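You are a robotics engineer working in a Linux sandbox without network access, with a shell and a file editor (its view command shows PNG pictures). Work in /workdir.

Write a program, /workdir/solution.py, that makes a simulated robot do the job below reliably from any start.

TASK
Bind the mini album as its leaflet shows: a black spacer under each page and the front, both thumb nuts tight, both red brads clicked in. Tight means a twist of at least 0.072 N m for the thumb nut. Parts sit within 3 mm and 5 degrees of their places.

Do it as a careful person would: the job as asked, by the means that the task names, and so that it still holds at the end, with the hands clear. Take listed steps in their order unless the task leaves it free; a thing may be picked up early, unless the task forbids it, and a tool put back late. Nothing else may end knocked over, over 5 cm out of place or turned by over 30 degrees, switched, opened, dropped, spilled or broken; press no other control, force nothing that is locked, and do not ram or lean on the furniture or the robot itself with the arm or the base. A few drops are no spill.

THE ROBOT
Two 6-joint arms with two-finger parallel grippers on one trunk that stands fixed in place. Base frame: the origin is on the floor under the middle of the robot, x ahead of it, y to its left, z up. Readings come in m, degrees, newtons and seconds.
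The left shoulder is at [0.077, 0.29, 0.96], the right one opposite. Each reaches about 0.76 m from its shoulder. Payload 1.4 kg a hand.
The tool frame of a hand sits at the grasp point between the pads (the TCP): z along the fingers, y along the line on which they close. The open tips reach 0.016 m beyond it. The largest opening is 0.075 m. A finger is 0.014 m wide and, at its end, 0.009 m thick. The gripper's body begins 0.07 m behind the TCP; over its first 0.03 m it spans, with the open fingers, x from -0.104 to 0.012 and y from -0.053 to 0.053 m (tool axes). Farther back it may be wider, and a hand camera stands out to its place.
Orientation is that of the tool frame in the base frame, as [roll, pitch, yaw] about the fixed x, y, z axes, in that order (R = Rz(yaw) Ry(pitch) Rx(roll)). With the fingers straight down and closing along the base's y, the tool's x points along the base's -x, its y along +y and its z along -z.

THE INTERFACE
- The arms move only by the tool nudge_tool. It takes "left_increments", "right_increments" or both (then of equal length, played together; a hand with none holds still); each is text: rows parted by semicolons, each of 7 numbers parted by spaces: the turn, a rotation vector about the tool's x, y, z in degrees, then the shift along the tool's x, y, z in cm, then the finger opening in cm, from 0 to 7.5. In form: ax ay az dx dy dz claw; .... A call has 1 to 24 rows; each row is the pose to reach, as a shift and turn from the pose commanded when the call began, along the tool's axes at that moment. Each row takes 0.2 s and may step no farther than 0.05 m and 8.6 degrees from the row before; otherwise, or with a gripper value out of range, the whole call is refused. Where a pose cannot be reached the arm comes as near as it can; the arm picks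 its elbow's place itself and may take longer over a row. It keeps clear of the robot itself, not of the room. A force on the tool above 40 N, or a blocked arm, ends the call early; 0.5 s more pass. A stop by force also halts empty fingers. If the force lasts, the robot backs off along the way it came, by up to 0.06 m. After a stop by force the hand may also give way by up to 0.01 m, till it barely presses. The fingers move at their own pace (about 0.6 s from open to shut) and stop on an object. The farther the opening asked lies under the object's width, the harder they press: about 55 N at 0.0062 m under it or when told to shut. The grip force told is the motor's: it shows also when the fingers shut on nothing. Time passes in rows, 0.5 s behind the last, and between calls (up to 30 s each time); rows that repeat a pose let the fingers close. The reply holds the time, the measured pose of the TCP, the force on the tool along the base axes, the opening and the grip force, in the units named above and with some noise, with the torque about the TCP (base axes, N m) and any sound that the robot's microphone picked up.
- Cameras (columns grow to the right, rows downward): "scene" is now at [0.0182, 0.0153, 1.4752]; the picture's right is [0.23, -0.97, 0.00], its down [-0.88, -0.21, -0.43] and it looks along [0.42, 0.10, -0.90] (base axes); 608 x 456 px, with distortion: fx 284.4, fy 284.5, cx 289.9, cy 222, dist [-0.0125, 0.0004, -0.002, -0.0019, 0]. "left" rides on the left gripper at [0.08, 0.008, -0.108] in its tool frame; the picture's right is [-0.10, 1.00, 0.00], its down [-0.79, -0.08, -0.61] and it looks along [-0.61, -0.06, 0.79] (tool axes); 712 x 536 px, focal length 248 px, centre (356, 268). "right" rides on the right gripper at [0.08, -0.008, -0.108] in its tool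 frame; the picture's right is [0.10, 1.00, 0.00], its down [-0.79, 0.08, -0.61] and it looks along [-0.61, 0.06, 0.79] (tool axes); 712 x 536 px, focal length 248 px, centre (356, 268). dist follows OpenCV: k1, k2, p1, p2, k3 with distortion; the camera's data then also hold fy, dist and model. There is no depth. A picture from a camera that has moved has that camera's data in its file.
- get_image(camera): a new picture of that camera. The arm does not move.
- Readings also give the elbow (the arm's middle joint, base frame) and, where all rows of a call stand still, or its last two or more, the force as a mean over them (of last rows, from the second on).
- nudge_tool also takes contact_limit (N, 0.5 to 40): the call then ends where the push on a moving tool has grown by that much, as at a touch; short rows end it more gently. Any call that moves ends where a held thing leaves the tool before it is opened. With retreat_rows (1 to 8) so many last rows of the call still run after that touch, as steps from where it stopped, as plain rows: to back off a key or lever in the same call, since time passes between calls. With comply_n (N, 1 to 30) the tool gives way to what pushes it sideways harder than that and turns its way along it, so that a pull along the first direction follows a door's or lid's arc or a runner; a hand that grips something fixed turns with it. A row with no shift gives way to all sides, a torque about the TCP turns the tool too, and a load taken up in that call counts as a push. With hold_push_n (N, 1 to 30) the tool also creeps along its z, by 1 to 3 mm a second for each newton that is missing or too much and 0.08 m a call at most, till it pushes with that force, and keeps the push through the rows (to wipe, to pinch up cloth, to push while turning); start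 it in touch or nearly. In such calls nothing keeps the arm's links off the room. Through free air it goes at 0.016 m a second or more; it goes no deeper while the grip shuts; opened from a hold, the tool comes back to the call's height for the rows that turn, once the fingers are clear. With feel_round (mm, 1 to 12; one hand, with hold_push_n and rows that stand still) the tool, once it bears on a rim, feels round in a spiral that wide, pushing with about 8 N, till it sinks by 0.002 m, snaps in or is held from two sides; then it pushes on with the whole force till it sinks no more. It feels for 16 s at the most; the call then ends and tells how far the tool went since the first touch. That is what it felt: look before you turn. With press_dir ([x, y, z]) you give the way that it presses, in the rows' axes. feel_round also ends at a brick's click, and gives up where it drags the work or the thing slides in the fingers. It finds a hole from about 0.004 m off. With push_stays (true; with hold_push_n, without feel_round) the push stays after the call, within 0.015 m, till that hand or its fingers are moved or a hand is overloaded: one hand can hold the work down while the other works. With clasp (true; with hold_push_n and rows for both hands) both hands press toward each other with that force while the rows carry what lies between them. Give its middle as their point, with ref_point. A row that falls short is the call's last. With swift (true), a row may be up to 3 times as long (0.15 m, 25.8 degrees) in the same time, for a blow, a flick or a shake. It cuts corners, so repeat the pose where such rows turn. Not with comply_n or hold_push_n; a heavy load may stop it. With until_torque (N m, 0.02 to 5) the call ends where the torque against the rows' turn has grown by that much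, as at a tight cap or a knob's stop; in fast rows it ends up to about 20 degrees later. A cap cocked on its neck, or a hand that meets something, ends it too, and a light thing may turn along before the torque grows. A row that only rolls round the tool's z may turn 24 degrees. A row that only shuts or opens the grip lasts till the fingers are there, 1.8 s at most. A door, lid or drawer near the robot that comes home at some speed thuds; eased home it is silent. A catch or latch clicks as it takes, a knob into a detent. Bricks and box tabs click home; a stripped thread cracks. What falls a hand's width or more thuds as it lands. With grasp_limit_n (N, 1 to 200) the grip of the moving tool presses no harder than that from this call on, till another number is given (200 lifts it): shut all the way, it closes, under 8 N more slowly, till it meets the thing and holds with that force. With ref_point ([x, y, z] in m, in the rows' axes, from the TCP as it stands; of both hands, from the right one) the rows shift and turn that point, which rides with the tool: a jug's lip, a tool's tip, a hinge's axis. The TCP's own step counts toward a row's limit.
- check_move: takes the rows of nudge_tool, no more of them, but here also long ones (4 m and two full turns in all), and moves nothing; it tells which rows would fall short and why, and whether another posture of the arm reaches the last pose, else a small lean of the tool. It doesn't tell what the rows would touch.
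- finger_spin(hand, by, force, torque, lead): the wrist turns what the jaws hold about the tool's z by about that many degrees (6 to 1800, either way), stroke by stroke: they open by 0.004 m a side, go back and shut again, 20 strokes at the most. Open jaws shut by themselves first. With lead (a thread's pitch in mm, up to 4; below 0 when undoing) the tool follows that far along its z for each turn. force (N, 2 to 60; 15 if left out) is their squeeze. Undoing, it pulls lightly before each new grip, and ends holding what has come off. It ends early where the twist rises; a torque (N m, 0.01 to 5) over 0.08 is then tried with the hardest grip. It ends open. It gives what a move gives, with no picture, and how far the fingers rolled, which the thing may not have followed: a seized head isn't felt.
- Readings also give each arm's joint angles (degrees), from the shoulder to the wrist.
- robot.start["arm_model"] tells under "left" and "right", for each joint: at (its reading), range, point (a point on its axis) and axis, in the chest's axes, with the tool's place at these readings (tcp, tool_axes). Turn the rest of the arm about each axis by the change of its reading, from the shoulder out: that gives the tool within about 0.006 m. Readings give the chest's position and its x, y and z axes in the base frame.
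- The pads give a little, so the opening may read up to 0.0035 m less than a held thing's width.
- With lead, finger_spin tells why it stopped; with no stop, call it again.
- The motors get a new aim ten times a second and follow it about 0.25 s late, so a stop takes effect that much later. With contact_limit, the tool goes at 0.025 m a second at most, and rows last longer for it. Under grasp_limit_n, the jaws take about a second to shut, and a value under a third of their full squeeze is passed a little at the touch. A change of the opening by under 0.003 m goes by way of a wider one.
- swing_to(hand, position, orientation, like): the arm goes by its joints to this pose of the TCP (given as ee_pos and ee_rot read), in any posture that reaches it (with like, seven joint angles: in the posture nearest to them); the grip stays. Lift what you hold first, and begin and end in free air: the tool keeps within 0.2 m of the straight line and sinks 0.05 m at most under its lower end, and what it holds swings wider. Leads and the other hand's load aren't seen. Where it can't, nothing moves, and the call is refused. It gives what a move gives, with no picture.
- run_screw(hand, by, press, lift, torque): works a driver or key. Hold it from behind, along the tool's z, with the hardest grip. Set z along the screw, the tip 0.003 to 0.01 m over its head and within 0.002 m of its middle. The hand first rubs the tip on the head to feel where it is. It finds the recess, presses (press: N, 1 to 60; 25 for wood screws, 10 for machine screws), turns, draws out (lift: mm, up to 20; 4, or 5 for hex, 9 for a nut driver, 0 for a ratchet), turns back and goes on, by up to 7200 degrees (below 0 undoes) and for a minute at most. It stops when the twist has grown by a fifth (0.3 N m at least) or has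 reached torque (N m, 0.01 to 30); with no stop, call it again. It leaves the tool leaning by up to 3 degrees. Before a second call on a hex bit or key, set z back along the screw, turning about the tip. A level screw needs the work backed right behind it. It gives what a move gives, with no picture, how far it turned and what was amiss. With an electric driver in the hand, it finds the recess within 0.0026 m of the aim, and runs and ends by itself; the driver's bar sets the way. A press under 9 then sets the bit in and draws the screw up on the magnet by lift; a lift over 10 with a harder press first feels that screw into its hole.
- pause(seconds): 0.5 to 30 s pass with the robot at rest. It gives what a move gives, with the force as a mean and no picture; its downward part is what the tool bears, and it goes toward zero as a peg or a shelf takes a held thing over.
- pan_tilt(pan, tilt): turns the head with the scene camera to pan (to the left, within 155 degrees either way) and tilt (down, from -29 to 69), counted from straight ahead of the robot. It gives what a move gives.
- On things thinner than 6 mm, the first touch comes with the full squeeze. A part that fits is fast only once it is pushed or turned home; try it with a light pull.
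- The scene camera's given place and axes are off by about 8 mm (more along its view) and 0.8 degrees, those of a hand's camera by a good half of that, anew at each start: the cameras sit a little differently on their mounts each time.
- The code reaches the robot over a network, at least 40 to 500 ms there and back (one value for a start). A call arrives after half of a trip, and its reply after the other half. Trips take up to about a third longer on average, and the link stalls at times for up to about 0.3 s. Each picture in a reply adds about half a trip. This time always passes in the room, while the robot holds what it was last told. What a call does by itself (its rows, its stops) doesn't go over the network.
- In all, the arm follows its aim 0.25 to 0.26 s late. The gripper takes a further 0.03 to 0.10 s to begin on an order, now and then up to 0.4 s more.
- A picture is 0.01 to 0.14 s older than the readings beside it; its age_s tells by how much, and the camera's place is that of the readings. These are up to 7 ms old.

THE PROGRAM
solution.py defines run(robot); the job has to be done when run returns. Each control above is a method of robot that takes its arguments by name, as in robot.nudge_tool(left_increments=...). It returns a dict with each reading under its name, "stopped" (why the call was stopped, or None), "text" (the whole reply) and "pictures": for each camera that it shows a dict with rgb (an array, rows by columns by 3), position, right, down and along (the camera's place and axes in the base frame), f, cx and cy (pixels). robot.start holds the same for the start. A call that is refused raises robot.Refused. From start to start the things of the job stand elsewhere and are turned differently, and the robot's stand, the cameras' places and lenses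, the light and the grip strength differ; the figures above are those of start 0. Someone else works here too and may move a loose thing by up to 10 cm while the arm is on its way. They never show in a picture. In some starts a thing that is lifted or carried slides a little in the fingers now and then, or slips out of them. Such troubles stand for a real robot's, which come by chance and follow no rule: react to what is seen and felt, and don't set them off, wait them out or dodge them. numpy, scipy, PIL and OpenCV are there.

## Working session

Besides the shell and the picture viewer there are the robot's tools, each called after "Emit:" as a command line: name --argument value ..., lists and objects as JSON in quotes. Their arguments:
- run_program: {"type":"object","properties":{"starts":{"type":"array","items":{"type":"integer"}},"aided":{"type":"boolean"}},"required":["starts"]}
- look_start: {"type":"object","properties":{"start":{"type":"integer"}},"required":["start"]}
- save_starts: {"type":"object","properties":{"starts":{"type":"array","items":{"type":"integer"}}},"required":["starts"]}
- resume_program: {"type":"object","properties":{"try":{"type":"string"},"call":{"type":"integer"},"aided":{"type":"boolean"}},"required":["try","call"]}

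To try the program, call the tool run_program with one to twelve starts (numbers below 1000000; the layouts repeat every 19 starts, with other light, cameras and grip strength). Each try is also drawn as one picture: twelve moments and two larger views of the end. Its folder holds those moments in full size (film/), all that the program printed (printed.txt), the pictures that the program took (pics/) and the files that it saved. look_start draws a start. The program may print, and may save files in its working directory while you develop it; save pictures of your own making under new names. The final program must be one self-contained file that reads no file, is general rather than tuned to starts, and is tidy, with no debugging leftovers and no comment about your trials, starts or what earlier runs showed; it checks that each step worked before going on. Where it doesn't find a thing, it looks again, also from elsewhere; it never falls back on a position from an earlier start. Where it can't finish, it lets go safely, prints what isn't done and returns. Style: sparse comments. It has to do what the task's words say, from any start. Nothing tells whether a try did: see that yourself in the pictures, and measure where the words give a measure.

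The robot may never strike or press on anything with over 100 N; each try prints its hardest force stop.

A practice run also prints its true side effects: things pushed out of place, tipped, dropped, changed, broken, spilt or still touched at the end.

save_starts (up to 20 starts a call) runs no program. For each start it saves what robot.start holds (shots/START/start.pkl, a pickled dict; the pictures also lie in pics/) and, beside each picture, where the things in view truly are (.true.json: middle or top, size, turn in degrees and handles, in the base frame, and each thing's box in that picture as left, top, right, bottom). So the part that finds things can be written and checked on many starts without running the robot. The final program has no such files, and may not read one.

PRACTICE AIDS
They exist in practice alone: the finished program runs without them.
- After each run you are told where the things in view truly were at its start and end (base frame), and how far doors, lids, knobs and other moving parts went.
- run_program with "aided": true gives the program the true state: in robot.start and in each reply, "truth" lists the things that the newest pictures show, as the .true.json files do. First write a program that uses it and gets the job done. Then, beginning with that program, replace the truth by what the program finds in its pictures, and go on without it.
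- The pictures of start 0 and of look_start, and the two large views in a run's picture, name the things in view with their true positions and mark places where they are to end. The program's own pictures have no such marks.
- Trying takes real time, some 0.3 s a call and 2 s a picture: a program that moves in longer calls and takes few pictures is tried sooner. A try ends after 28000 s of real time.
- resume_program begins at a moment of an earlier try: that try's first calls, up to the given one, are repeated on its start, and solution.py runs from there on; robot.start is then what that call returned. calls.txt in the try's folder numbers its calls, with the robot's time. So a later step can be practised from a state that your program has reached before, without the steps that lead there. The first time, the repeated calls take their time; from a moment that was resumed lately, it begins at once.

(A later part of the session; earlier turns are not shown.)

Emit:
run_program --starts '[31,32,33,34,35,36,37,38,39,40,41,42]' --aided true

```text
start 31: the program ran to its end; ended at 1089 s after 598 calls; force stops 0; side effects: none; picture: runs/018_start31/film.png
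truly, at the start (base frame, m): spacer strip middle [0.425, 0.152, 0.76], turned 44.0 degrees; album page middle [0.27, 0.079, 0.761], turned -139.0 degrees; spacer strip middle [0.457, 0.118, 0.76], turned 44.0 degrees; album page middle [0.604, -0.207, 0.761], turned 50.0 degrees; spacer strip middle [0.49, 0.084, 0.76], turned 44.0 degrees; album page middle [0.534, -0.149, 0.761], turned 50.0 degrees; spacer strip middle [0.522, 0.051, 0.76], turned 44.0 degrees; album page middle [0.211, 0.147, 0.761], turned -139.0 degrees; spacer strip middle [0.555, 0.017, 0.76], turned 44.0 degrees; album front middle [0.319, 0.282, 0.759], turned -50.0 degrees; thumb nut middle [0.582, -0.047, 0.752], turned -137.0 degrees; berry brad middle [0.614, -0.009, 0.757], turned -141.0 degrees; thumb nut middle [0.672, -0.133, 0.752], turned -141.0 degrees; page rest middle [0.24, 0.113, 0.751], turned -49.0 degrees; cover rest middle [0.319, 0.282, 0.751], turned 40.0 degrees; album back middle [0.377, -0.026, 0.778], turned -45.0 degrees
truly, at the end (base frame, m): spacer strip middle [0.391, -0.012, 0.786], turned -45.0 degrees; album page middle [0.378, -0.026, 0.767], turned -45.0 degrees; spacer strip middle [0.391, -0.012, 0.78], turned -45.0 degrees; album page middle [0.377, -0.026, 0.773], turned -45.0 degrees; spacer strip middle [0.392, -0.012, 0.774], turned -45.0 degrees; album page middle [0.377, -0.027, 0.779], turned -45.0 degrees; album page middle [0.377, -0.027, 0.785], turned -45.0 degrees; spacer strip middle [0.392, -0.011, 0.762], turned 135.0 degrees; album front middle [0.377, -0.026, 0.789], turned -45.0 degrees; thumb nut middle [0.42, -0.04, 0.797], turned 156.0 degrees; berry brad middle [0.333, -0.001, 0.793], turned -111.0 degrees; thumb nut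 middle [0.363, 0.017, 0.797], turned 170.0 degrees; berry brad middle [0.403, -0.07, 0.793], turned -138.0 degrees; red gift box right lid wing middle [0.205, 0.432, 0.746], turned to 0.0 degrees (shut 90.0, open 0.0); cover rest middle [0.319, 0.282, 0.751], turned 40.0 degrees; red gift box lid middle [0.14, 0.494, 0.746], turned to -0.0 degrees (shut 90.0, open 0.0)
truly, parts that move: red gift box right lid wing turns from 90 (shut) to 0 (open) degrees: 0 at the start, 0 to 0 on the way, 0 at the end; red gift box right inner wall turns from 90 (shut) to 0 (open) degrees: 0 at the start, 0 to 0 on the way, 0 at the end; red gift box lid turns from 90 (shut) to 0 (open) degrees: -0 at the start, -0 to -0 on the way, -0 at the end; red gift box right outer wall turns from 90 (shut) to 0 (open) degrees: -0 at the start, -0 to -0 on the way, -0 at the end
The album is bound.

start 32: the program ran to its end; ended at 117 s after 48 calls; force stops 0; side effects: none; picture: runs/018_start32/film.png
truly, at the start (base frame, m): spacer strip middle [0.432, 0.13, 0.76], turned 46.0 degrees; album page middle [0.29, 0.128, 0.761], turned -134.0 degrees; spacer strip middle [0.466, 0.098, 0.76], turned 46.0 degrees; album page middle [0.557, -0.209, 0.761], turned 39.0 degrees; spacer strip middle [0.5, 0.065, 0.76], turned 46.0 degrees; album page middle [0.501, -0.139, 0.761], turned 39.0 degrees; spacer strip middle [0.533, 0.032, 0.76], turned 46.0 degrees; album page middle [0.225, 0.19, 0.761], turned -134.0 degrees; spacer strip middle [0.567, 0.0, 0.76], turned 46.0 degrees; album front middle [0.319, 0.278, 0.759], turned -54.0 degrees; thumb nut middle [0.6, -0.106, 0.752], turned -142.0 degrees; berry brad middle [0.645, -0.053, 0.757], turned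 -129.0 degrees; thumb nut middle [0.67, -0.162, 0.752], turned -112.0 degrees; berry brad middle [0.683, -0.084, 0.757], turned -129.0 degrees; album back middle [0.377, -0.026, 0.778], turned -45.0 degrees; page rest middle [0.258, 0.159, 0.751], turned -44.0 degrees
truly, at the end (base frame, m): spacer strip middle [0.432, 0.13, 0.76], turned 46.0 degrees; album page middle [0.29, 0.128, 0.761], turned -134.0 degrees; spacer strip middle [0.466, 0.098, 0.76], turned 46.0 degrees; album page middle [0.557, -0.209, 0.761], turned 39.0 degrees; spacer strip middle [0.5, 0.065, 0.76], turned 46.0 degrees; album page middle [0.501, -0.139, 0.761], turned 39.0 degrees; spacer strip middle [0.533, 0.032, 0.76], turned 46.0 degrees; album page middle [0.225, 0.19, 0.761], turned -134.0 degrees; spacer strip middle [0.567, 0.0, 0.76], turned 46.0 degrees; album front middle [0.319, 0.278, 0.759], turned -54.0 degrees; thumb nut middle [0.6, -0.106, 0.752], turned -142.0 degrees; berry brad middle [0.645, -0.053, 0.757], turned -129.0 degrees; thumb nut middle [0.67, -0.162, 0.752], turned -112.0 degrees; red gift box right lid wing middle [0.205, 0.432, 0.746], turned to 0.0 degrees (shut 90.0, open 0.0); cover rest middle [0.319, 0.278, 0.751], turned 36.0 degrees; red gift box lid middle [0.14, 0.494, 0.746], turned to -0.0 degrees (shut 90.0, open 0.0)
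truly, parts that move: red gift box right lid wing turns from 90 (shut) to 0 (open) degrees: 0 at the start, 0 to 0 on the way, 0 at the end; red gift box right back ear turns from 90 (shut) to 0 (open) degrees: 0 at the start, 0 to 0 on the way, 0 at the end; red gift box lid turns from 90 (shut) to 0 (open) degrees: -0 at the start, -0 to -0 on the way, -0 at the end
the right camera does not make out the album
Not done: spacer, blue, spacer, red, spacer, cream, spacer, green, spacer, front, nut, nut, brad, brad

start 33: the program ran to its end; ended at 1099 s after 613 calls; force stops 0; side effects: none; picture: runs/018_start33/film.png
truly, at the start (base frame, m): spacer strip middle [0.407, 0.134, 0.76], turned 49.0 degrees; album page middle [0.279, 0.135, 0.761], turned -137.0 degrees; spacer strip middle [0.443, 0.104, 0.76], turned 49.0 degrees; album page middle [0.577, -0.221, 0.761], turned 32.0 degrees; spacer strip middle [0.478, 0.073, 0.76], turned 49.0 degrees; album page middle [0.53, -0.144, 0.761], turned 32.0 degrees; spacer strip middle [0.514, 0.042, 0.76], turned 49.0 degrees; album page middle [0.218, 0.201, 0.761], turned -137.0 degrees; spacer strip middle [0.549, 0.011, 0.76], turned 49.0 degrees; album front middle [0.317, 0.271, 0.759], turned -51.0 degrees; thumb nut middle [0.484, -0.076, 0.752], turned -151.0 degrees; berry brad middle [0.69, -0.048, 0.757], turned -144.0 degrees; thumb nut middle [0.602, -0.07, 0.752], turned -110.0 degrees; berry brad middle [0.719, -0.088, 0.757], turned -144.0 degrees; cover rest middle [0.317, 0.271, 0.751], turned 39.0 degrees; album back middle [0.377, -0.026, 0.778], turned -45.0 degrees
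truly, at the end (base frame, m): spacer strip middle [0.391, -0.012, 0.786], turned -45.0 degrees; album page middle [0.377, -0.026, 0.767], turned -45.0 degrees; spacer strip middle [0.391, -0.012, 0.78], turned -45.0 degrees; album page middle [0.377, -0.026, 0.773], turned -45.0 degrees; spacer strip middle [0.391, -0.011, 0.774], turned -45.0 degrees; album page middle [0.377, -0.026, 0.779], turned -45.0 degrees; spacer strip middle [0.391, -0.012, 0.768], turned -45.0 degrees; album page middle [0.376, -0.026, 0.785], turned -45.0 degrees; spacer strip middle [0.391, -0.012, 0.762], turned -44.0 degrees; album front middle [0.377, -0.026, 0.789], turned -45.0 degrees; thumb nut middle [0.419, -0.04, 0.797], turned 145.0 degrees; berry brad middle [0.333, -0.001, 0.793], turned -109.0 degrees; thumb nut middle [0.363, 0.017, 0.797], turned -152.0 degrees; berry brad middle [0.402, -0.07, 0.793], turned -138.0 degrees; red gift box right lid wing middle [0.205, 0.432, 0.746], turned to 0.0 degrees (shut 90.0, open 0.0); cover rest middle [0.317, 0.271, 0.751], turned 39.0 degrees
truly, parts that move: red gift box right lid wing turns from 90 (shut) to 0 (open) degrees: 0 at the start, 0 to 0 on the way, 0 at the end; red gift box right inner wall turns from 90 (shut) to 0 (open) degrees: 0 at the start, 0 to 0 on the way, 0 at the end
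The album is bound.

start 34: the program ran to its end; ended at 1311 s after 720 calls; force stops 0; side effects: none; picture: runs/018_start34/film.png
truly, at the start (base frame, m): spacer strip middle [0.406, 0.148, 0.76], turned 49.0 degrees; album page middle [0.271, 0.14, 0.761], turned -133.0 degrees; spacer strip middle [0.442, 0.117, 0.76], turned 49.0 degrees; album page middle [0.594, -0.196, 0.761], turned 41.0 degrees; spacer strip middle [0.477, 0.086, 0.76], turned 49.0 degrees; album page middle [0.534, -0.128, 0.761], turned 41.0 degrees; spacer strip middle [0.512, 0.055, 0.76], turned 49.0 degrees; album page middle [0.205, 0.202, 0.761], turned -133.0 degrees; spacer strip middle [0.548, 0.024, 0.76], turned 49.0 degrees; album front middle [0.326, 0.277, 0.759], turned -48.0 degrees; thumb nut middle [0.598, -0.027, 0.752], turned -140.0 degrees; berry brad middle [0.662, -0.107, 0.757], turned -116.0 degrees; thumb nut middle [0.616, -0.067, 0.752], turned -106.0 degrees; berry brad middle [0.707, -0.129, 0.757], turned -116.0 degrees; page rest middle [0.238, 0.171, 0.751], turned -43.0 degrees; album back middle [0.377, -0.026, 0.778], turned -45.0 degrees
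truly, at the end (base frame, m): album page middle [0.376, -0.027, 0.767], turned -45.0 degrees; spacer strip middle [0.391, -0.012, 0.78], turned -45.0 degrees; album page middle [0.377, -0.027, 0.773], turned -45.0 degrees; spacer strip middle [0.392, -0.012, 0.774], turned -45.0 degrees; album page middle [0.377, -0.027, 0.779], turned -45.0 degrees; spacer strip middle [0.391, -0.012, 0.768], turned -45.0 degrees; album page middle [0.376, -0.027, 0.784], turned -45.0 degrees; spacer strip middle [0.391, -0.012, 0.762], turned -45.0 degrees; album front middle [0.377, -0.027, 0.789], turned -44.0 degrees; thumb nut middle [0.42, -0.04, 0.797], turned 155.0 degrees; berry brad middle [0.333, -0.002, 0.793], turned -88.0 degrees; thumb nut middle [0.363, 0.016, 0.797], turned -164.0 degrees; berry brad middle [0.403, -0.071, 0.793], turned -112.0 degrees; red gift box right lid wing middle [0.205, 0.432, 0.746], turned to 0.0 degrees (shut 90.0, open 0.0); cover rest middle [0.326, 0.277, 0.751], turned 42.0 degrees; red gift box lid middle [0.14, 0.494, 0.746], turned to -0.0 degrees (shut 90.0, open 0.0)
truly, parts that move: red gift box right lid wing turns from 90 (shut) to 0 (open) degrees: 0 at the start, 0 to 0 on the way, 0 at the end; red gift box lid turns from 90 (shut) to 0 (open) degrees: -0 at the start, -0 to -0 on the way, -0 at the end
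the blue does not go down the posts
The album is bound.

start 35: the program ran to its end; ended at 2247 s after 1169 calls; force stops 0; side effects: none; picture: runs/018_start35/film.png
truly, at the start (base frame, m): spacer strip middle [0.408, 0.158, 0.76], turned 44.0 degrees; album page middle [0.274, 0.091, 0.761], turned -135.0 degrees; spacer strip middle [0.441, 0.124, 0.76], turned 44.0 degrees; album page middle [0.593, -0.202, 0.761], turned 57.0 degrees; spacer strip middle [0.473, 0.09, 0.76], turned 44.0 degrees; album page middle [0.518, -0.152, 0.761], turned 57.0 degrees; spacer strip middle [0.505, 0.056, 0.76], turned 44.0 degrees; album page middle [0.21, 0.155, 0.761], turned -135.0 degrees; spacer strip middle [0.538, 0.022, 0.76], turned 44.0 degrees; album front middle [0.324, 0.258, 0.759], turned -64.0 degrees; thumb nut middle [0.504, -0.064, 0.752], turned -137.0 degrees; berry brad middle [0.642, -0.012, 0.757], turned -149.0 degrees; thumb nut middle [0.584, -0.074, 0.752], turned -105.0 degrees; berry brad middle [0.667, -0.055, 0.757], turned -149.0 degrees; page rest middle [0.242, 0.123, 0.751], turned -45.0 degrees; album back middle [0.377, -0.026, 0.778], turned -45.0 degrees
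truly, at the end (base frame, m): spacer strip middle [0.392, -0.012, 0.786], turned -45.0 degrees; album page middle [0.377, -0.027, 0.767], turned -45.0 degrees; spacer strip middle [0.391, -0.011, 0.78], turned -45.0 degrees; album page middle [0.378, -0.026, 0.773], turned -45.0 degrees; spacer strip middle [0.392, -0.011, 0.774], turned -45.0 degrees; album page middle [0.377, -0.026, 0.779], turned -45.0 degrees; spacer strip middle [0.392, -0.012, 0.768], turned -45.0 degrees; album page middle [0.377, -0.026, 0.784], turned -45.0 degrees; spacer strip middle [0.391, -0.012, 0.762], turned -45.0 degrees; album front middle [0.377, -0.026, 0.789], turned -44.0 degrees; thumb nut middle [0.42, -0.04, 0.797], turned 151.0 degrees; berry brad middle [0.333, -0.002, 0.793], turned -119.0 degrees; thumb nut middle [0.363, 0.017, 0.797], turned 179.0 degrees; berry brad middle [0.675, -0.048, 0.763], turned -161.0 degrees; album back middle [0.377, -0.026, 0.778], turned -45.0 degrees; red gift box right lid wing middle [0.205, 0.432, 0.746], turned to 0.0 degrees (shut 90.0, open 0.0)
truly, parts that move: red gift box right lid wing turns from 90 (shut) to 0 (open) degrees: 0 at the start, 0 to 0 on the way, 0 at the end; red gift box right back ear turns from 90 (shut) to 0 (open) degrees: 0 at the start, 0 to 0 on the way, 0 at the end; red gift box right inner wall turns from 90 (shut) to 0 (open) degrees: 0 at the start, 0 to 0 on the way, 0 at the end
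the spacer does not go down the posts
the brad does not find its way in
the brad does not find its way in
the left arm falls short of a pose
the left arm falls short of a pose
the right arm falls short of a pose
the right arm falls short of a pose
the left arm falls short of a pose
the left arm falls short of a pose
the right arm falls short of a pose
the right arm falls short of a pose
the left arm falls short of a pose
the left arm falls short of a pose
the right arm falls short of a pose
the right arm falls short of a pose
the left arm falls short of a pose
the left arm falls short of a pose
the right arm falls short of a pose
the right arm falls short of a pose
the left arm falls short of a pose
the left arm falls short of a pose
the right arm falls short of a pose
the right arm falls short of a pose
the left arm falls short of a pose
the left arm falls short of a pose
the right arm falls short of a pose
the right arm falls short of a pose
the left arm falls short of a pose
the left arm falls short of a pose
the right arm falls short of a pose
the right arm falls short of a pose
the left arm falls short of a pose
the left arm falls short of a pose
the right arm falls short of a pose
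the right arm falls short of a pose
the left arm falls short of a pose
the left arm falls short of a pose
the right arm falls short of a pose
the right arm falls short of a pose
the brad is not fitted
the right arm falls short of a pose
the right arm falls short of a pose
the right arm falls short of a pose
Not done: brad

start 36: the program ran to its end; ended at 789 s after 417 calls; force stops 0; side effects: none; picture: runs/018_start36/film.png
truly, at the start (base frame, m): spacer strip middle [0.41, 0.146, 0.76], turned 39.0 degrees; album page middle [0.267, 0.075, 0.761], turned -134.0 degrees; spacer strip middle [0.439, 0.11, 0.76], turned 39.0 degrees; album page middle [0.589, -0.202, 0.761], turned 42.0 degrees; spacer strip middle [0.468, 0.073, 0.76], turned 39.0 degrees; album page middle [0.529, -0.135, 0.761], turned 42.0 degrees; spacer strip middle [0.498, 0.036, 0.76], turned 39.0 degrees; album page middle [0.202, 0.138, 0.761], turned -134.0 degrees; spacer strip middle [0.527, -0.001, 0.76], turned 39.0 degrees; album front middle [0.325, 0.256, 0.759], turned -59.0 degrees; thumb nut middle [0.619, -0.057, 0.752], turned -95.0 degrees; berry brad middle [0.651, -0.021, 0.757], turned -135.0 degrees; thumb nut middle [0.661, -0.092, 0.752], turned -146.0 degrees; berry brad middle [0.686, -0.057, 0.757], turned -135.0 degrees; album back middle [0.377, -0.026, 0.778], turned -45.0 degrees; page rest middle [0.234, 0.107, 0.751], turned -44.0 degrees
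truly, at the end (base frame, m): spacer strip middle [0.41, 0.146, 0.76], turned 39.0 degrees; album page middle [0.376, -0.026, 0.767], turned -45.0 degrees; spacer strip middle [0.391, -0.011, 0.78], turned -45.0 degrees; album page middle [0.376, -0.027, 0.772], turned -45.0 degrees; spacer strip middle [0.391, -0.012, 0.774], turned -45.0 degrees; album page middle [0.376, -0.026, 0.778], turned -45.0 degrees; spacer strip middle [0.39, -0.012, 0.768], turned -45.0 degrees; album page middle [0.202, 0.138, 0.761], turned -134.0 degrees; spacer strip middle [0.391, -0.012, 0.762], turned -45.0 degrees; album front middle [0.325, 0.256, 0.759], turned -59.0 degrees; thumb nut middle [0.619, -0.057, 0.752], turned -95.0 degrees; berry brad middle [0.651, -0.021, 0.757], turned -135.0 degrees; thumb nut middle [0.661, -0.092, 0.752], turned -146.0 degrees; berry brad middle [0.686, -0.057, 0.757], turned -135.0 degrees; red gift box right lid wing middle [0.205, 0.432, 0.746], turned to 0.0 degrees (shut 90.0, open 0.0); cover rest middle [0.325, 0.256, 0.751], turned 31.0 degrees
truly, parts that move: red gift box right lid wing turns from 90 (shut) to 0 (open) degrees: 0 at the start, 0 to 0 on the way, 0 at the end; red gift box right inner wall turns from 90 (shut) to 0 (open) degrees: 0 at the start, 0 to 0 on the way, 0 at the end; red gift box lid turns from 90 (shut) to 0 (open) degrees: -0 at the start, -0 to -0 on the way, -0 at the end; red gift box right back ear turns from 90 (shut) to 0 (open) degrees: 0 at the start, 0 to 0 on the way, 0 at the end; red gift box right wall top turns from 90 (shut) to 0 (open) degrees: -0 at the start, -0 to -0 on the way, -0 at the end; red gift box tuck flap turns from 90 (shut) to 0 (open) degrees: -0 at the start, -0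 to -0 on the way, -0 at the end; red gift box right outer wall turns from 90 (shut) to 0 (open) degrees: -0 at the start, -0 to -0 on the way, -0 at the end
the left arm falls short of a pose
the left arm falls short of a pose
the green lies out of reach
the left arm falls short of a pose
the green lies out of reach
the left arm falls short of a pose
the green lies out of reach
the left arm falls short of a pose
the green lies out of reach
the left arm falls short of a pose
the left arm falls short of a pose
the left arm falls short of a pose
the right arm falls short of a pose
the right arm falls short of a pose
the right arm falls short of a pose
the left arm falls short of a pose
the left arm falls short of a pose
the left arm falls short of a pose
the left arm falls short of a pose
the left arm falls short of a pose
the left arm falls short of a pose
the left arm falls short of a pose
the left arm falls short of a pose
the left arm falls short of a pose
the left arm falls short of a pose
the left arm falls short of a pose
the left arm falls short of a pose
the left arm falls short of a pose
the left arm falls short of a pose
the left arm falls short of a pose
the left arm falls short of a pose
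the left arm falls short of a pose
the right arm falls short of a pose
the left arm falls short of a pose
the left arm falls short of a pose
the left arm falls short of a pose
the left arm falls short of a pose
the left arm falls short of a pose
the left arm falls short of a pose
the left arm falls short of a pose
the green is not fitted
Not done: green, spacer, front, nut, nut, brad, brad

start 37: the program ran to its end; ended at 1227 s after 587 calls; force stops 0; side effects: none; picture: runs/018_start37/film.png
truly, at the start (base frame, m): spacer strip middle [0.416, 0.146, 0.76], turned 45.0 degrees; album page middle [0.276, 0.138, 0.761], turned -129.0 degrees; spacer strip middle [0.45, 0.113, 0.76], turned 45.0 degrees; album page middle [0.602, -0.198, 0.761], turned 45.0 degrees; spacer strip middle [0.483, 0.08, 0.76], turned 45.0 degrees; album page middle [0.539, -0.134, 0.761], turned 45.0 degrees; spacer strip middle [0.516, 0.047, 0.76], turned 45.0 degrees; album page middle [0.206, 0.195, 0.761], turned -129.0 degrees; spacer strip middle [0.549, 0.013, 0.76], turned 45.0 degrees; album front middle [0.361, 0.24, 0.759], turned -53.0 degrees; thumb nut middle [0.574, -0.035, 0.752], turned -139.0 degrees; berry brad middle [0.675, -0.018, 0.757], turned -109.0 degrees; thumb nut middle [0.625, -0.064, 0.752], turned -159.0 degrees; berry brad middle [0.722, -0.034, 0.757], turned -109.0 degrees; red gift box right lid wing middle [0.205, 0.432, 0.746], turned to 0.0 degrees (shut 90.0, open 0.0); red gift box tuck flap middle [0.19, 0.543, 0.746], turned to -0.0 degrees (shut 90.0, open 0.0)
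truly, at the end (base frame, m): spacer strip middle [0.391, -0.012, 0.786], turned -45.0 degrees; album page middle [0.377, -0.026, 0.767], turned -44.0 degrees; spacer strip middle [0.391, -0.012, 0.78], turned -45.0 degrees; album page middle [0.378, -0.027, 0.773], turned -44.0 degrees; spacer strip middle [0.392, -0.012, 0.774], turned -44.0 degrees; album page middle [0.378, -0.027, 0.779], turned -44.0 degrees; spacer strip middle [0.391, -0.011, 0.768], turned -44.0 degrees; album page middle [0.377, -0.027, 0.785], turned -45.0 degrees; album front middle [0.377, -0.027, 0.789], turned -45.0 degrees; thumb nut middle [0.42, -0.04, 0.797], turned 158.0 degrees; berry brad middle [0.333, -0.002, 0.793], turned -79.0 degrees; thumb nut middle [0.363, 0.017, 0.797], turned 157.0 degrees; berry brad middle [0.403, -0.07, 0.793], turned -78.0 degrees; red gift box right lid wing middle [0.205, 0.432, 0.746], turned to 0.0 degrees (shut 90.0, open 0.0); red gift box lid middle [0.14, 0.493, 0.746], turned to -0.0 degrees (shut 90.0, open 0.0); cover rest middle [0.361, 0.24, 0.751], turned 37.0 degrees
truly, parts that move: red gift box right lid wing turns from 90 (shut) to 0 (open) degrees: 0 at the start, 0 to 0 on the way, 0 at the end; red gift box tuck flap turns from 90 (shut) to 0 (open) degrees: -0 at the start, -0 to -0 on the way, -0 at the end; red gift box right back ear turns from 90 (shut) to 0 (open) degrees: 0 at the start, 0 to 0 on the way, 0 at the end; red gift box lid turns from 90 (shut) to 0 (open) degrees: -0 at the start, -0 to -0 on the way, -0 at the end; red gift box right inner wall turns from 90 (shut) to 0 (open) degrees: 0 at the start, 0 to 0 on the way, 0 at the end; red gift box right wall top turns from 90 (shut) to 0 (open) degrees: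 -0 at the start, -0 to -0 on the way, -0 at the end
The album is bound.

start 38: the program ran to its end; ended at 1051 s after 588 calls; force stops 0; side effects: none; picture: runs/018_start38/film.png
truly, at the start (base frame, m): spacer strip middle [0.412, 0.16, 0.76], turned 38.0 degrees; album page middle [0.259, 0.115, 0.761], turned -143.0 degrees; spacer strip middle [0.441, 0.123, 0.76], turned 38.0 degrees; album page middle [0.59, -0.182, 0.761], turned 58.0 degrees; spacer strip middle [0.47, 0.086, 0.76], turned 38.0 degrees; album page middle [0.514, -0.134, 0.761], turned 58.0 degrees; spacer strip middle [0.498, 0.049, 0.76], turned 38.0 degrees; album page middle [0.206, 0.188, 0.761], turned -143.0 degrees; spacer strip middle [0.527, 0.012, 0.76], turned 38.0 degrees; album front middle [0.328, 0.275, 0.759], turned -45.0 degrees; thumb nut middle [0.578, -0.046, 0.752], turned -148.0 degrees; berry brad middle [0.624, -0.01, 0.757], turned -148.0 degrees; thumb nut middle [0.683, -0.138, 0.752], turned -134.0 degrees; berry brad middle [0.65, -0.052, 0.757], turned -148.0 degrees; cover rest middle [0.328, 0.275, 0.751], turned 45.0 degrees; page rest middle [0.233, 0.152, 0.751], turned -53.0 degrees
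truly, at the end (base frame, m): spacer strip middle [0.391, -0.012, 0.786], turned -45.0 degrees; album page middle [0.376, -0.026, 0.767], turned -45.0 degrees; spacer strip middle [0.391, -0.011, 0.78], turned -45.0 degrees; album page middle [0.376, -0.026, 0.773], turned -45.0 degrees; spacer strip middle [0.391, -0.011, 0.774], turned -45.0 degrees; album page middle [0.377, -0.027, 0.779], turned -45.0 degrees; album page middle [0.376, -0.026, 0.785], turned -45.0 degrees; spacer strip middle [0.391, -0.012, 0.762], turned -45.0 degrees; album front middle [0.376, -0.027, 0.789], turned -45.0 degrees; thumb nut middle [0.363, 0.017, 0.797], turned -149.0 degrees; berry brad middle [0.332, -0.001, 0.793], turned -147.0 degrees; thumb nut middle [0.419, -0.04, 0.797], turned 179.0 degrees; berry brad middle [0.402, -0.07, 0.793], turned -147.0 degrees; red gift box right lid wing middle [0.205, 0.432, 0.746], turned to 0.0 degrees (shut 90.0, open 0.0); cover rest middle [0.328, 0.275, 0.751], turned 45.0 degrees; red gift box lid middle [0.14, 0.493, 0.746], turned to -0.0 degrees (shut 90.0, open 0.0)
truly, parts that move: red gift box right lid wing turns from 90 (shut) to 0 (open) degrees: 0 at the start, 0 to 0 on the way, 0 at the end; red gift box lid turns from 90 (shut) to 0 (open) degrees: -0 at the start, -0 to -0 on the way, -0 at the end; red gift box right inner wall turns from 90 (shut) to 0 (open) degrees: 0 at the start, 0 to 0 on the way, 0 at the end
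The album is bound.

start 39: the program ran to its end; ended at 1207 s after 629 calls; force stops 0; side effects: none; picture: runs/018_start39/film.png
truly, at the start (base frame, m): spacer strip middle [0.414, 0.131, 0.76], turned 45.0 degrees; album page middle [0.276, 0.109, 0.761], turned -144.0 degrees; spacer strip middle [0.447, 0.098, 0.76], turned 45.0 degrees; album page middle [0.59, -0.218, 0.761], turned 53.0 degrees; spacer strip middle [0.481, 0.065, 0.76], turned 45.0 degrees; album page middle [0.518, -0.164, 0.761], turned 53.0 degrees; spacer strip middle [0.514, 0.031, 0.76], turned 45.0 degrees; album page middle [0.223, 0.181, 0.761], turned -144.0 degrees; spacer strip middle [0.547, -0.002, 0.76], turned 45.0 degrees; album front middle [0.321, 0.259, 0.759], turned -38.0 degrees; thumb nut middle [0.599, -0.039, 0.752], turned -105.0 degrees; berry brad middle [0.634, -0.072, 0.757], turned -131.0 degrees; thumb nut middle [0.59, -0.096, 0.752], turned -135.0 degrees; berry brad middle [0.671, -0.105, 0.757], turned -131.0 degrees; cover rest middle [0.321, 0.259, 0.751], turned 52.0 degrees; album back middle [0.377, -0.026, 0.778], turned -45.0 degrees
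truly, at the end (base frame, m): spacer strip middle [0.391, -0.013, 0.786], turned -45.0 degrees; album page middle [0.377, -0.026, 0.767], turned -45.0 degrees; spacer strip middle [0.391, -0.012, 0.78], turned -45.0 degrees; album page middle [0.377, -0.026, 0.773], turned -45.0 degrees; spacer strip middle [0.391, -0.012, 0.774], turned -45.0 degrees; album page middle [0.376, -0.027, 0.779], turned -45.0 degrees; spacer strip middle [0.391, -0.012, 0.768], turned -45.0 degrees; album page middle [0.376, -0.027, 0.784], turned -45.0 degrees; spacer strip middle [0.391, -0.012, 0.762], turned -45.0 degrees; album front middle [0.377, -0.026, 0.789], turned -45.0 degrees; thumb nut middle [0.363, 0.016, 0.797], turned -152.0 degrees; berry brad middle [0.333, -0.001, 0.793], turned -132.0 degrees; thumb nut middle [0.42, -0.04, 0.797], turned 155.0 degrees; berry brad middle [0.402, -0.07, 0.793], turned -129.0 degrees; red gift box right lid wing middle [0.205, 0.432, 0.746], turned to 0.0 degrees (shut 90.0, open 0.0); cover rest middle [0.321, 0.259, 0.751], turned 52.0 degrees
truly, parts that move: red gift box right lid wing turns from 90 (shut) to 0 (open) degrees: 0 at the start, 0 to 0 on the way, 0 at the end; red gift box lid turns from 90 (shut) to 0 (open) degrees: -0 at the start, -0 to -0 on the way, -0 at the end; red gift box tuck flap turns from 90 (shut) to 0 (open) degrees: -0 at the start, -0 to -0 on the way, -0 at the end; red gift box right inner wall turns from 90 (shut) to 0 (open) degrees: 0 at the start, 0 to 0 on the way, 0 at the end; red gift box right back ear turns from 90 (shut) to 0 (open) degrees: 0 at the start, 0 to 0 on the way, 0 at the end
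The album is bound.

start 40: the program ran to its end; ended at 1245 s after 603 calls; force stops 0; side effects: none; picture: runs/018_start40/film.png
truly, at the start (base frame, m): spacer strip middle [0.404, 0.128, 0.76], turned 45.0 degrees; album page middle [0.282, 0.093, 0.761], turned -135.0 degrees; spacer strip middle [0.437, 0.095, 0.76], turned 45.0 degrees; album page middle [0.585, -0.208, 0.761], turned 52.0 degrees; spacer strip middle [0.47, 0.062, 0.76], turned 45.0 degrees; album page middle [0.514, -0.153, 0.761], turned 52.0 degrees; spacer strip middle [0.504, 0.029, 0.76], turned 45.0 degrees; album page middle [0.219, 0.157, 0.761], turned -135.0 degrees; spacer strip middle [0.537, -0.004, 0.76], turned 45.0 degrees; album front middle [0.327, 0.229, 0.759], turned -29.0 degrees; thumb nut middle [0.619, -0.065, 0.752], turned -148.0 degrees; berry brad middle [0.635, -0.005, 0.757], turned -140.0 degrees; thumb nut middle [0.646, -0.097, 0.752], turned -113.0 degrees; berry brad middle [0.667, -0.044, 0.757], turned -140.0 degrees; album back middle [0.377, -0.026, 0.778], turned -45.0 degrees; page rest middle [0.25, 0.125, 0.751], turned -45.0 degrees
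truly, at the end (base frame, m): spacer strip middle [0.391, -0.012, 0.786], turned -45.0 degrees; album page middle [0.376, -0.026, 0.767], turned -45.0 degrees; spacer strip middle [0.391, -0.012, 0.78], turned -45.0 degrees; album page middle [0.376, -0.026, 0.773], turned -45.0 degrees; spacer strip middle [0.391, -0.012, 0.774], turned -45.0 degrees; album page middle [0.376, -0.027, 0.779], turned -45.0 degrees; spacer strip middle [0.39, -0.012, 0.768], turned 135.0 degrees; album page middle [0.376, -0.027, 0.785], turned -45.0 degrees; spacer strip middle [0.39, -0.012, 0.762], turned 135.0 degrees; album front middle [0.376, -0.027, 0.789], turned -45.0 degrees; thumb nut middle [0.362, 0.017, 0.797], turned 171.0 degrees; berry brad middle [0.332, -0.001, 0.793], turned -110.0 degrees; thumb nut middle [0.419, -0.04, 0.797], turned -175.0 degrees; berry brad middle [0.401, -0.07, 0.793], turned -138.0 degrees; red gift box right lid wing middle [0.205, 0.432, 0.746], turned to 0.0 degrees (shut 90.0, open 0.0); red gift box lid middle [0.14, 0.494, 0.746], turned to -0.0 degrees (shut 90.0, open 0.0)
truly, parts that move: red gift box right lid wing turns from 90 (shut) to 0 (open) degrees: 0 at the start, 0 to 0 on the way, 0 at the end; red gift box right inner wall turns from 90 (shut) to 0 (open) degrees: 0 at the start, 0 to 0 on the way, 0 at the end; red gift box lid turns from 90 (shut) to 0 (open) degrees: -0 at the start, -0 to -0 on the way, -0 at the end
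The album is bound.

start 41: the program ran to its end; ended at 1155 s after 589 calls; force stops 0; side effects: none; picture: runs/018_start41/film.png
truly, at the start (base frame, m): spacer strip middle [0.411, 0.158, 0.76], turned 40.0 degrees; album page middle [0.268, 0.111, 0.761], turned -138.0 degrees; spacer strip middle [0.441, 0.122, 0.76], turned 40.0 degrees; album page middle [0.556, -0.195, 0.761], turned 50.0 degrees; spacer strip middle [0.471, 0.086, 0.76], turned 40.0 degrees; album page middle [0.487, -0.137, 0.761], turned 50.0 degrees; spacer strip middle [0.501, 0.05, 0.76], turned 40.0 degrees; album page middle [0.208, 0.178, 0.761], turned -138.0 degrees; spacer strip middle [0.532, 0.014, 0.76], turned 40.0 degrees; album front middle [0.3, 0.264, 0.759], turned -51.0 degrees; thumb nut middle [0.592, -0.1, 0.752], turned -112.0 degrees; berry brad middle [0.637, -0.021, 0.757], turned -139.0 degrees; thumb nut middle [0.652, -0.123, 0.752], turned -115.0 degrees; berry brad middle [0.67, -0.059, 0.757], turned -139.0 degrees; page rest middle [0.238, 0.144, 0.751], turned -48.0 degrees; cover rest middle [0.3, 0.264, 0.751], turned 39.0 degrees
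truly, at the end (base frame, m): spacer strip middle [0.391, -0.013, 0.786], turned -45.0 degrees; album page middle [0.376, -0.027, 0.767], turned -45.0 degrees; spacer strip middle [0.391, -0.012, 0.78], turned -45.0 degrees; album page middle [0.377, -0.027, 0.773], turned -45.0 degrees; spacer strip middle [0.391, -0.012, 0.774], turned -45.0 degrees; album page middle [0.376, -0.027, 0.779], turned -45.0 degrees; spacer strip middle [0.391, -0.012, 0.768], turned -45.0 degrees; album page middle [0.376, -0.027, 0.785], turned -45.0 degrees; spacer strip middle [0.391, -0.012, 0.762], turned -45.0 degrees; album front middle [0.377, -0.027, 0.789], turned -45.0 degrees; thumb nut middle [0.42, -0.04, 0.797], turned -162.0 degrees; berry brad middle [0.333, -0.002, 0.793], turned -141.0 degrees; thumb nut middle [0.363, 0.016, 0.797], turned -163.0 degrees; berry brad middle [0.402, -0.071, 0.793], turned -135.0 degrees; red gift box right lid wing middle [0.205, 0.432, 0.746], turned to 0.0 degrees (shut 90.0, open 0.0); cover rest middle [0.3, 0.264, 0.751], turned 39.0 degrees
truly, parts that move: red gift box right lid wing turns from 90 (shut) to 0 (open) degrees: 0 at the start, 0 to 0 on the way, 0 at the end; red gift box lid turns from 90 (shut) to 0 (open) degrees: -0 at the start, -0 to -0 on the way, -0 at the end; red gift box tuck flap turns from 90 (shut) to 0 (open) degrees: -0 at the start, -0 to -0 on the way, -0 at the end; red gift box right inner wall turns from 90 (shut) to 0 (open) degrees: 0 at the start, 0 to 0 on the way, 0 at the end; red gift box right wall top turns from 90 (shut) to 0 (open) degrees: -0 at the start, -0 to -0 on the way, -0 at the end
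The album is bound.

start 42: the program ran to its end; ended at 1273 s after 608 calls; force stops 0; side effects: none; picture: runs/018_start42/film.png
truly, at the start (base frame, m): spacer strip middle [0.398, 0.142, 0.76], turned 51.0 degrees; album page middle [0.276, 0.13, 0.761], turned -129.0 degrees; spacer strip middle [0.434, 0.112, 0.76], turned 51.0 degrees; album page middle [0.574, -0.19, 0.761], turned 41.0 degrees; spacer strip middle [0.471, 0.083, 0.76], turned 51.0 degrees; album page middle [0.514, -0.123, 0.761], turned 41.0 degrees; spacer strip middle [0.507, 0.053, 0.76], turned 51.0 degrees; album page middle [0.206, 0.187, 0.761], turned -129.0 degrees; spacer strip middle [0.543, 0.023, 0.76], turned 51.0 degrees; album front middle [0.33, 0.281, 0.759], turned -74.0 degrees; thumb nut middle [0.582, -0.061, 0.752], turned -139.0 degrees; berry brad middle [0.617, 0.001, 0.757], turned -145.0 degrees; thumb nut middle [0.679, -0.113, 0.752], turned -117.0 degrees; berry brad middle [0.646, -0.04, 0.757], turned -145.0 degrees; cover rest middle [0.33, 0.281, 0.751], turned 16.0 degrees; page rest middle [0.241, 0.158, 0.751], turned -39.0 degrees
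truly, at the end (base frame, m): spacer strip middle [0.391, -0.012, 0.786], turned -45.0 degrees; album page middle [0.376, -0.026, 0.767], turned -45.0 degrees; spacer strip middle [0.391, -0.012, 0.78], turned -45.0 degrees; album page middle [0.376, -0.027, 0.773], turned -45.0 degrees; album page middle [0.377, -0.027, 0.779], turned -45.0 degrees; spacer strip middle [0.392, -0.012, 0.768], turned -45.0 degrees; album page middle [0.376, -0.026, 0.785], turned -45.0 degrees; spacer strip middle [0.391, -0.012, 0.762], turned -45.0 degrees; album front middle [0.377, -0.027, 0.789], turned -45.0 degrees; thumb nut middle [0.419, -0.04, 0.797], turned 164.0 degrees; berry brad middle [0.333, -0.002, 0.793], turned -146.0 degrees; thumb nut middle [0.363, 0.016, 0.797], turned -167.0 degrees; berry brad middle [0.403, -0.071, 0.793], turned -141.0 degrees; red gift box right lid wing middle [0.205, 0.432, 0.746], turned to 0.0 degrees (shut 90.0, open 0.0); cover rest middle [0.33, 0.281, 0.751], turned 16.0 degrees; red gift box lid middle [0.14, 0.493, 0.746], turned to -0.0 degrees (shut 90.0, open 0.0)
truly, parts that move: red gift box right lid wing turns from 90 (shut) to 0 (open) degrees: 0 at the start, 0 to 0 on the way, 0 at the end; red gift box right inner wall turns from 90 (shut) to 0 (open) degrees: 0 at the start, 0 to 0 on the way, 0 at the end; red gift box right back ear turns from 90 (shut) to 0 (open) degrees: 0 at the start, 0 to 0 on the way, 0 at the end; red gift box lid turns from 90 (shut) to 0 (open) degrees: -0 at the start, -0 to -0 on the way, -0 at the end
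the right arm was stopped: stopped in row 9 (right hand): the held thing left the tool; the commanded pose is now the measured one
The album is bound.
```

```bash
cd /workdir; cp -r src src_v8; cat runs/018_start32/trace.txt | cut -c1-170 | grep -v " go " | head -70
```

```text
    5    o001 walnut 0.97 142 [ 2.79  1.6  -5.29 -0.02  0.02  3.32] (6 fits)
    5    o001 black 0.96 156 [-1.71  0.6  -0.92 -0.01 -0.04  0.09] (12 fits)
    5    o001 blue 0.99 106 [-0.09 -0.35 -1.29 -0.02 -0.11  1.69] (4 fits)
    5    o001 red 0.94 87 [ 2.24  1.59 -0.28  0.    0.04 -5.07] (4 fits)
    5    o001 cream 0.97 91 [ 0.79 -0.49 -0.51  0.    0.08  3.49] (4 fits)
    5    o001 green 0.78 76 [-0.76 -0.94 -0.08 -0.   -0.01  1.68] (4 fits)
    5    o001 pine 0.96 52 [ 2.7  -0.81 -0.32  0.   -0.01 -2.05] (4 fits)
    5    o001 brass 1.0 14 [-1.19  1.01 -0.21  0.   -0.    0.06] (5 fits)
    5  find_album -> [372.3 -34.1 754.8] yaw -44.7 lean 0.0
      spacer [557.3  -6.4 757.7] yaw 45.9 lean 0.0
      blue [285.1 119.2 754.2] yaw -133.3 lean 0.0
      spacer [522.9  25.4 757.3] yaw 47.1 lean 0.0
      red [ 552.7 -214.4  755.2] yaw 39.9 lean 0.0
      spacer [490.9  57.8 757.5] yaw 47.0 lean 0.0
      cream [ 496.2 -145.   755. ] yaw 39.5 lean 0.0
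      spacer [457.4  89.9 757.7] yaw 46.6 lean 0.0
      green [219.1 180.1 755.4] yaw -133.3 lean 0.0
      spacer [423.8 121.9 757.8] yaw 46.4 lean 0.0
      front [311.7 267.6 755.6] yaw -53.9 lean 0.0
      nut [ 663.1 -167.1  740.3] yaw 0.0 lean 0.0
      nut [ 593.5 -111.3  740.4] yaw 0.0 lean 0.0
      brad [635.9 -58.4 750.2] yaw 0.0 lean 0.0
      brad [675.2 -89.3 750.2] yaw 0.0 lean 0.0
   27   TRUE back [-0.  0. 18.] y-45 t0
   31   TRUE back [-0.  0. 18.] y-45 t0
   34   TRUE back [-0.  0. 18.] y-45 t0
   38   TRUE back [-0.  0. 18.] y-45 t0
   42   TRUE back [-0.  0. 18.] y-45 t0
   42     o002 walnut 0.96 514 [-0.03 -0.01  0.07  0.23 -0.04  0.02] (9 fits)
   42     o003 walnut 0.98 700 [-0.02 -0.01 -0.02  0.05 -0.05 -0.01] 
   42     o004 walnut 0.99 582 [ 0.   -0.    0.01  0.01  0.01 -0.  ] 
   42     o005 walnut 0.94 771 [-0.    0.   -0.    0.01 -0.01  0.01] (7 fits)
   42     o006 walnut 0.98 472 [-0.06  0.    0.12  0.03  0.08  0.  ] 
   42     o007 black 1.0 82 [ 4.92 -5.07 -3.93  0.13  0.11  0.03] 
   42   learn [ 5.52  3.12  9.67  2.8  -2.27  1.96] -> [-0.02 -0.02  0.    0.27 -0.09  0.04]
   42   learn [ 3.22  2.65 -0.37  0.42 -1.09  0.22] -> [-0.    0.01 -0.05  0.02 -0.05  0.01]
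   42   learn [ 0.9  -2.49  0.6  -0.34 -0.25  0.32] -> [ 0.03 -0.04 -0.07 -0.03 -0.07  0.07]
   42   learn [ 0.46 -0.23  1.68 -0.26 -0.58 -0.04] -> [-0.01  0.01  0.08 -0.05 -0.02 -0.01]
   42   learn [-1.42  0.97 -0.04 -0.02  0.21 -0.05] -> [-0.05  0.02  0.07 -0.09  0.02 -0.03]
   42  calibrate -> left J [-1.21  1.    0.47  0.9  -2.61 -3.14] sag [-0.28 -1.01 -1.11] base [ 3.34 -7.17 -0.17] tool [ 0.57  0.25 -0.65  0.27  0.06  0.25]
   56   TRUE back [-0.  0. 18.] y-45 t0
   59   TRUE back [-0.  0. 18.] y-45 t0
   63   TRUE back [-0.  0. 18.] y-45 t0
   67   TRUE back [-0.  0. 18.] y-45 t0
   71   TRUE back [-0.  0. 18.] y-45 t0
   71    o008 walnut 0.98 518 [-0.01 -0.01  0.01  0.01 -0.03 -0.01] (2 fits)
   71    o009 walnut 0.98 687 [-0.01 -0.04  0.04  0.01 -0.06 -0.03] 
   71    o010 walnut 0.99 562 [ 0.02 -0.   -0.02  0.04  0.01  0.03] 
   71    o011 walnut 0.97 665 [ 0.18 -3.26 -0.61  0.22 -0.24 -0.12] (7 fits)
   71    o012 walnut 0.94 458 [-0.02 -0.    0.01 -0.01  0.    0.01] (7 fits)
   71    o013 black 0.54 76 [-0.88 -3.52  5.25  0.09 -0.06  0.28] 
   71  calibrate -> right J [0. 0. 0. 0. 0. 0.] sag [0. 0. 0.] base [0. 0. 0.] tool [0. 0. 0. 0. 0. 0.]
   75   TRUE back [-0.  0. 18.] y-45 t0
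   79   TRUE back [-0.  0. 18.] y-45 t0
   82   TRUE back [-0.  0. 18.] y-45 t0
   86   TRUE back [-0.  0. 18.] y-45 t0
   90   TRUE back [-0.  0. 18.] y-45 t0
   90    o014 walnut 0.97 524 [-0.02 -0.01  0.01  0.01 -0.03 -0.  ] (2 fits)
   90    o015 walnut 0.97 685 [ 0.01 -0.02  0.05 -0.03 -0.03 -0.01] 
   90    o016 walnut 1.0 565 [-0.01 -0.01 -0.01  0.04 -0.02  0.01] 
   90    o017 walnut 0.96 661 [ 0.15 -3.26 -0.63  0.26 -0.27 -0.15] (7 fits)
   90    o018 walnut 0.93 460 [ 0.    0.01 -0.01 -0.01  0.02  0.01] (7 fits)
   90    o019 black 0.59 66 [ 2.73 -5.31 19.37  0.08 -0.05  0.12] 
   90  calibrate -> right J [0. 0. 0. 0. 0. 0.] sag [0. 0. 0.] base [0. 0. 0.] tool [0. 0. 0. 0. 0. 0.]
   94   TRUE back [-0.  0. 18.] y-45 t0
   98   TRUE back [-0.  0. 18.] y-45 t0
  102   TRUE back [-0.  0. 18.] y-45 t0
  106   TRUE back [-0.  0. 18.] y-45 t0
  110   TRUE back [-0.  0. 18.] y-45 t0
  110    o020 walnut 0.98 524 [-0.01 -0.02  0.02 -0.01 -0.03 -0.  ] (2 fits)
```

```bash
cd /workdir; grep -n "====\|TROUBLE" runs/018_start36/trace.txt | head -30 | cut -c1-150
```

```text
28:   26   go TROUBLE the left arm falls short of a pose
29:   26   calibrate TROUBLE the left arm falls short of a pose
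31:   29   go TROUBLE the left arm falls short of a pose
32:   29   calibrate TROUBLE the left arm falls short of a pose
80:   76  bind ==== spacer call 34
138:  121  bind ==== blue call 62
194:  164  bind ==== spacer call 87
249:  210  bind ==== red call 113
303:  255  bind ==== spacer call 140
359:  298  bind ==== cream call 165
427:  350  bind ==== spacer call 192
483:  391  bind ==== green call 216
488:  391   bind TROUBLE the green lies out of reach
497:  406   go TROUBLE the left arm falls short of a pose
515:  434  bind ==== green call 236
526:  445  bind ==== green call 239
531:  445   bind TROUBLE the green lies out of reach
540:  462   go TROUBLE the left arm falls short of a pose
559:  490  bind ==== green call 259
569:  501  bind ==== green call 262
574:  501   bind TROUBLE the green lies out of reach
581:  511   go TROUBLE the left arm falls short of a pose
599:  538  bind ==== green call 278
610:  549  bind ==== green call 281
615:  549   bind TROUBLE the green lies out of reach
624:  564   go TROUBLE the left arm falls short of a pose
652:  606   go TROUBLE the left arm falls short of a pose
659:  619   go TROUBLE the left arm falls short of a pose
664:  628   go TROUBLE the right arm falls short of a pose
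666:  629   go TROUBLE the right arm falls short of a pose
```

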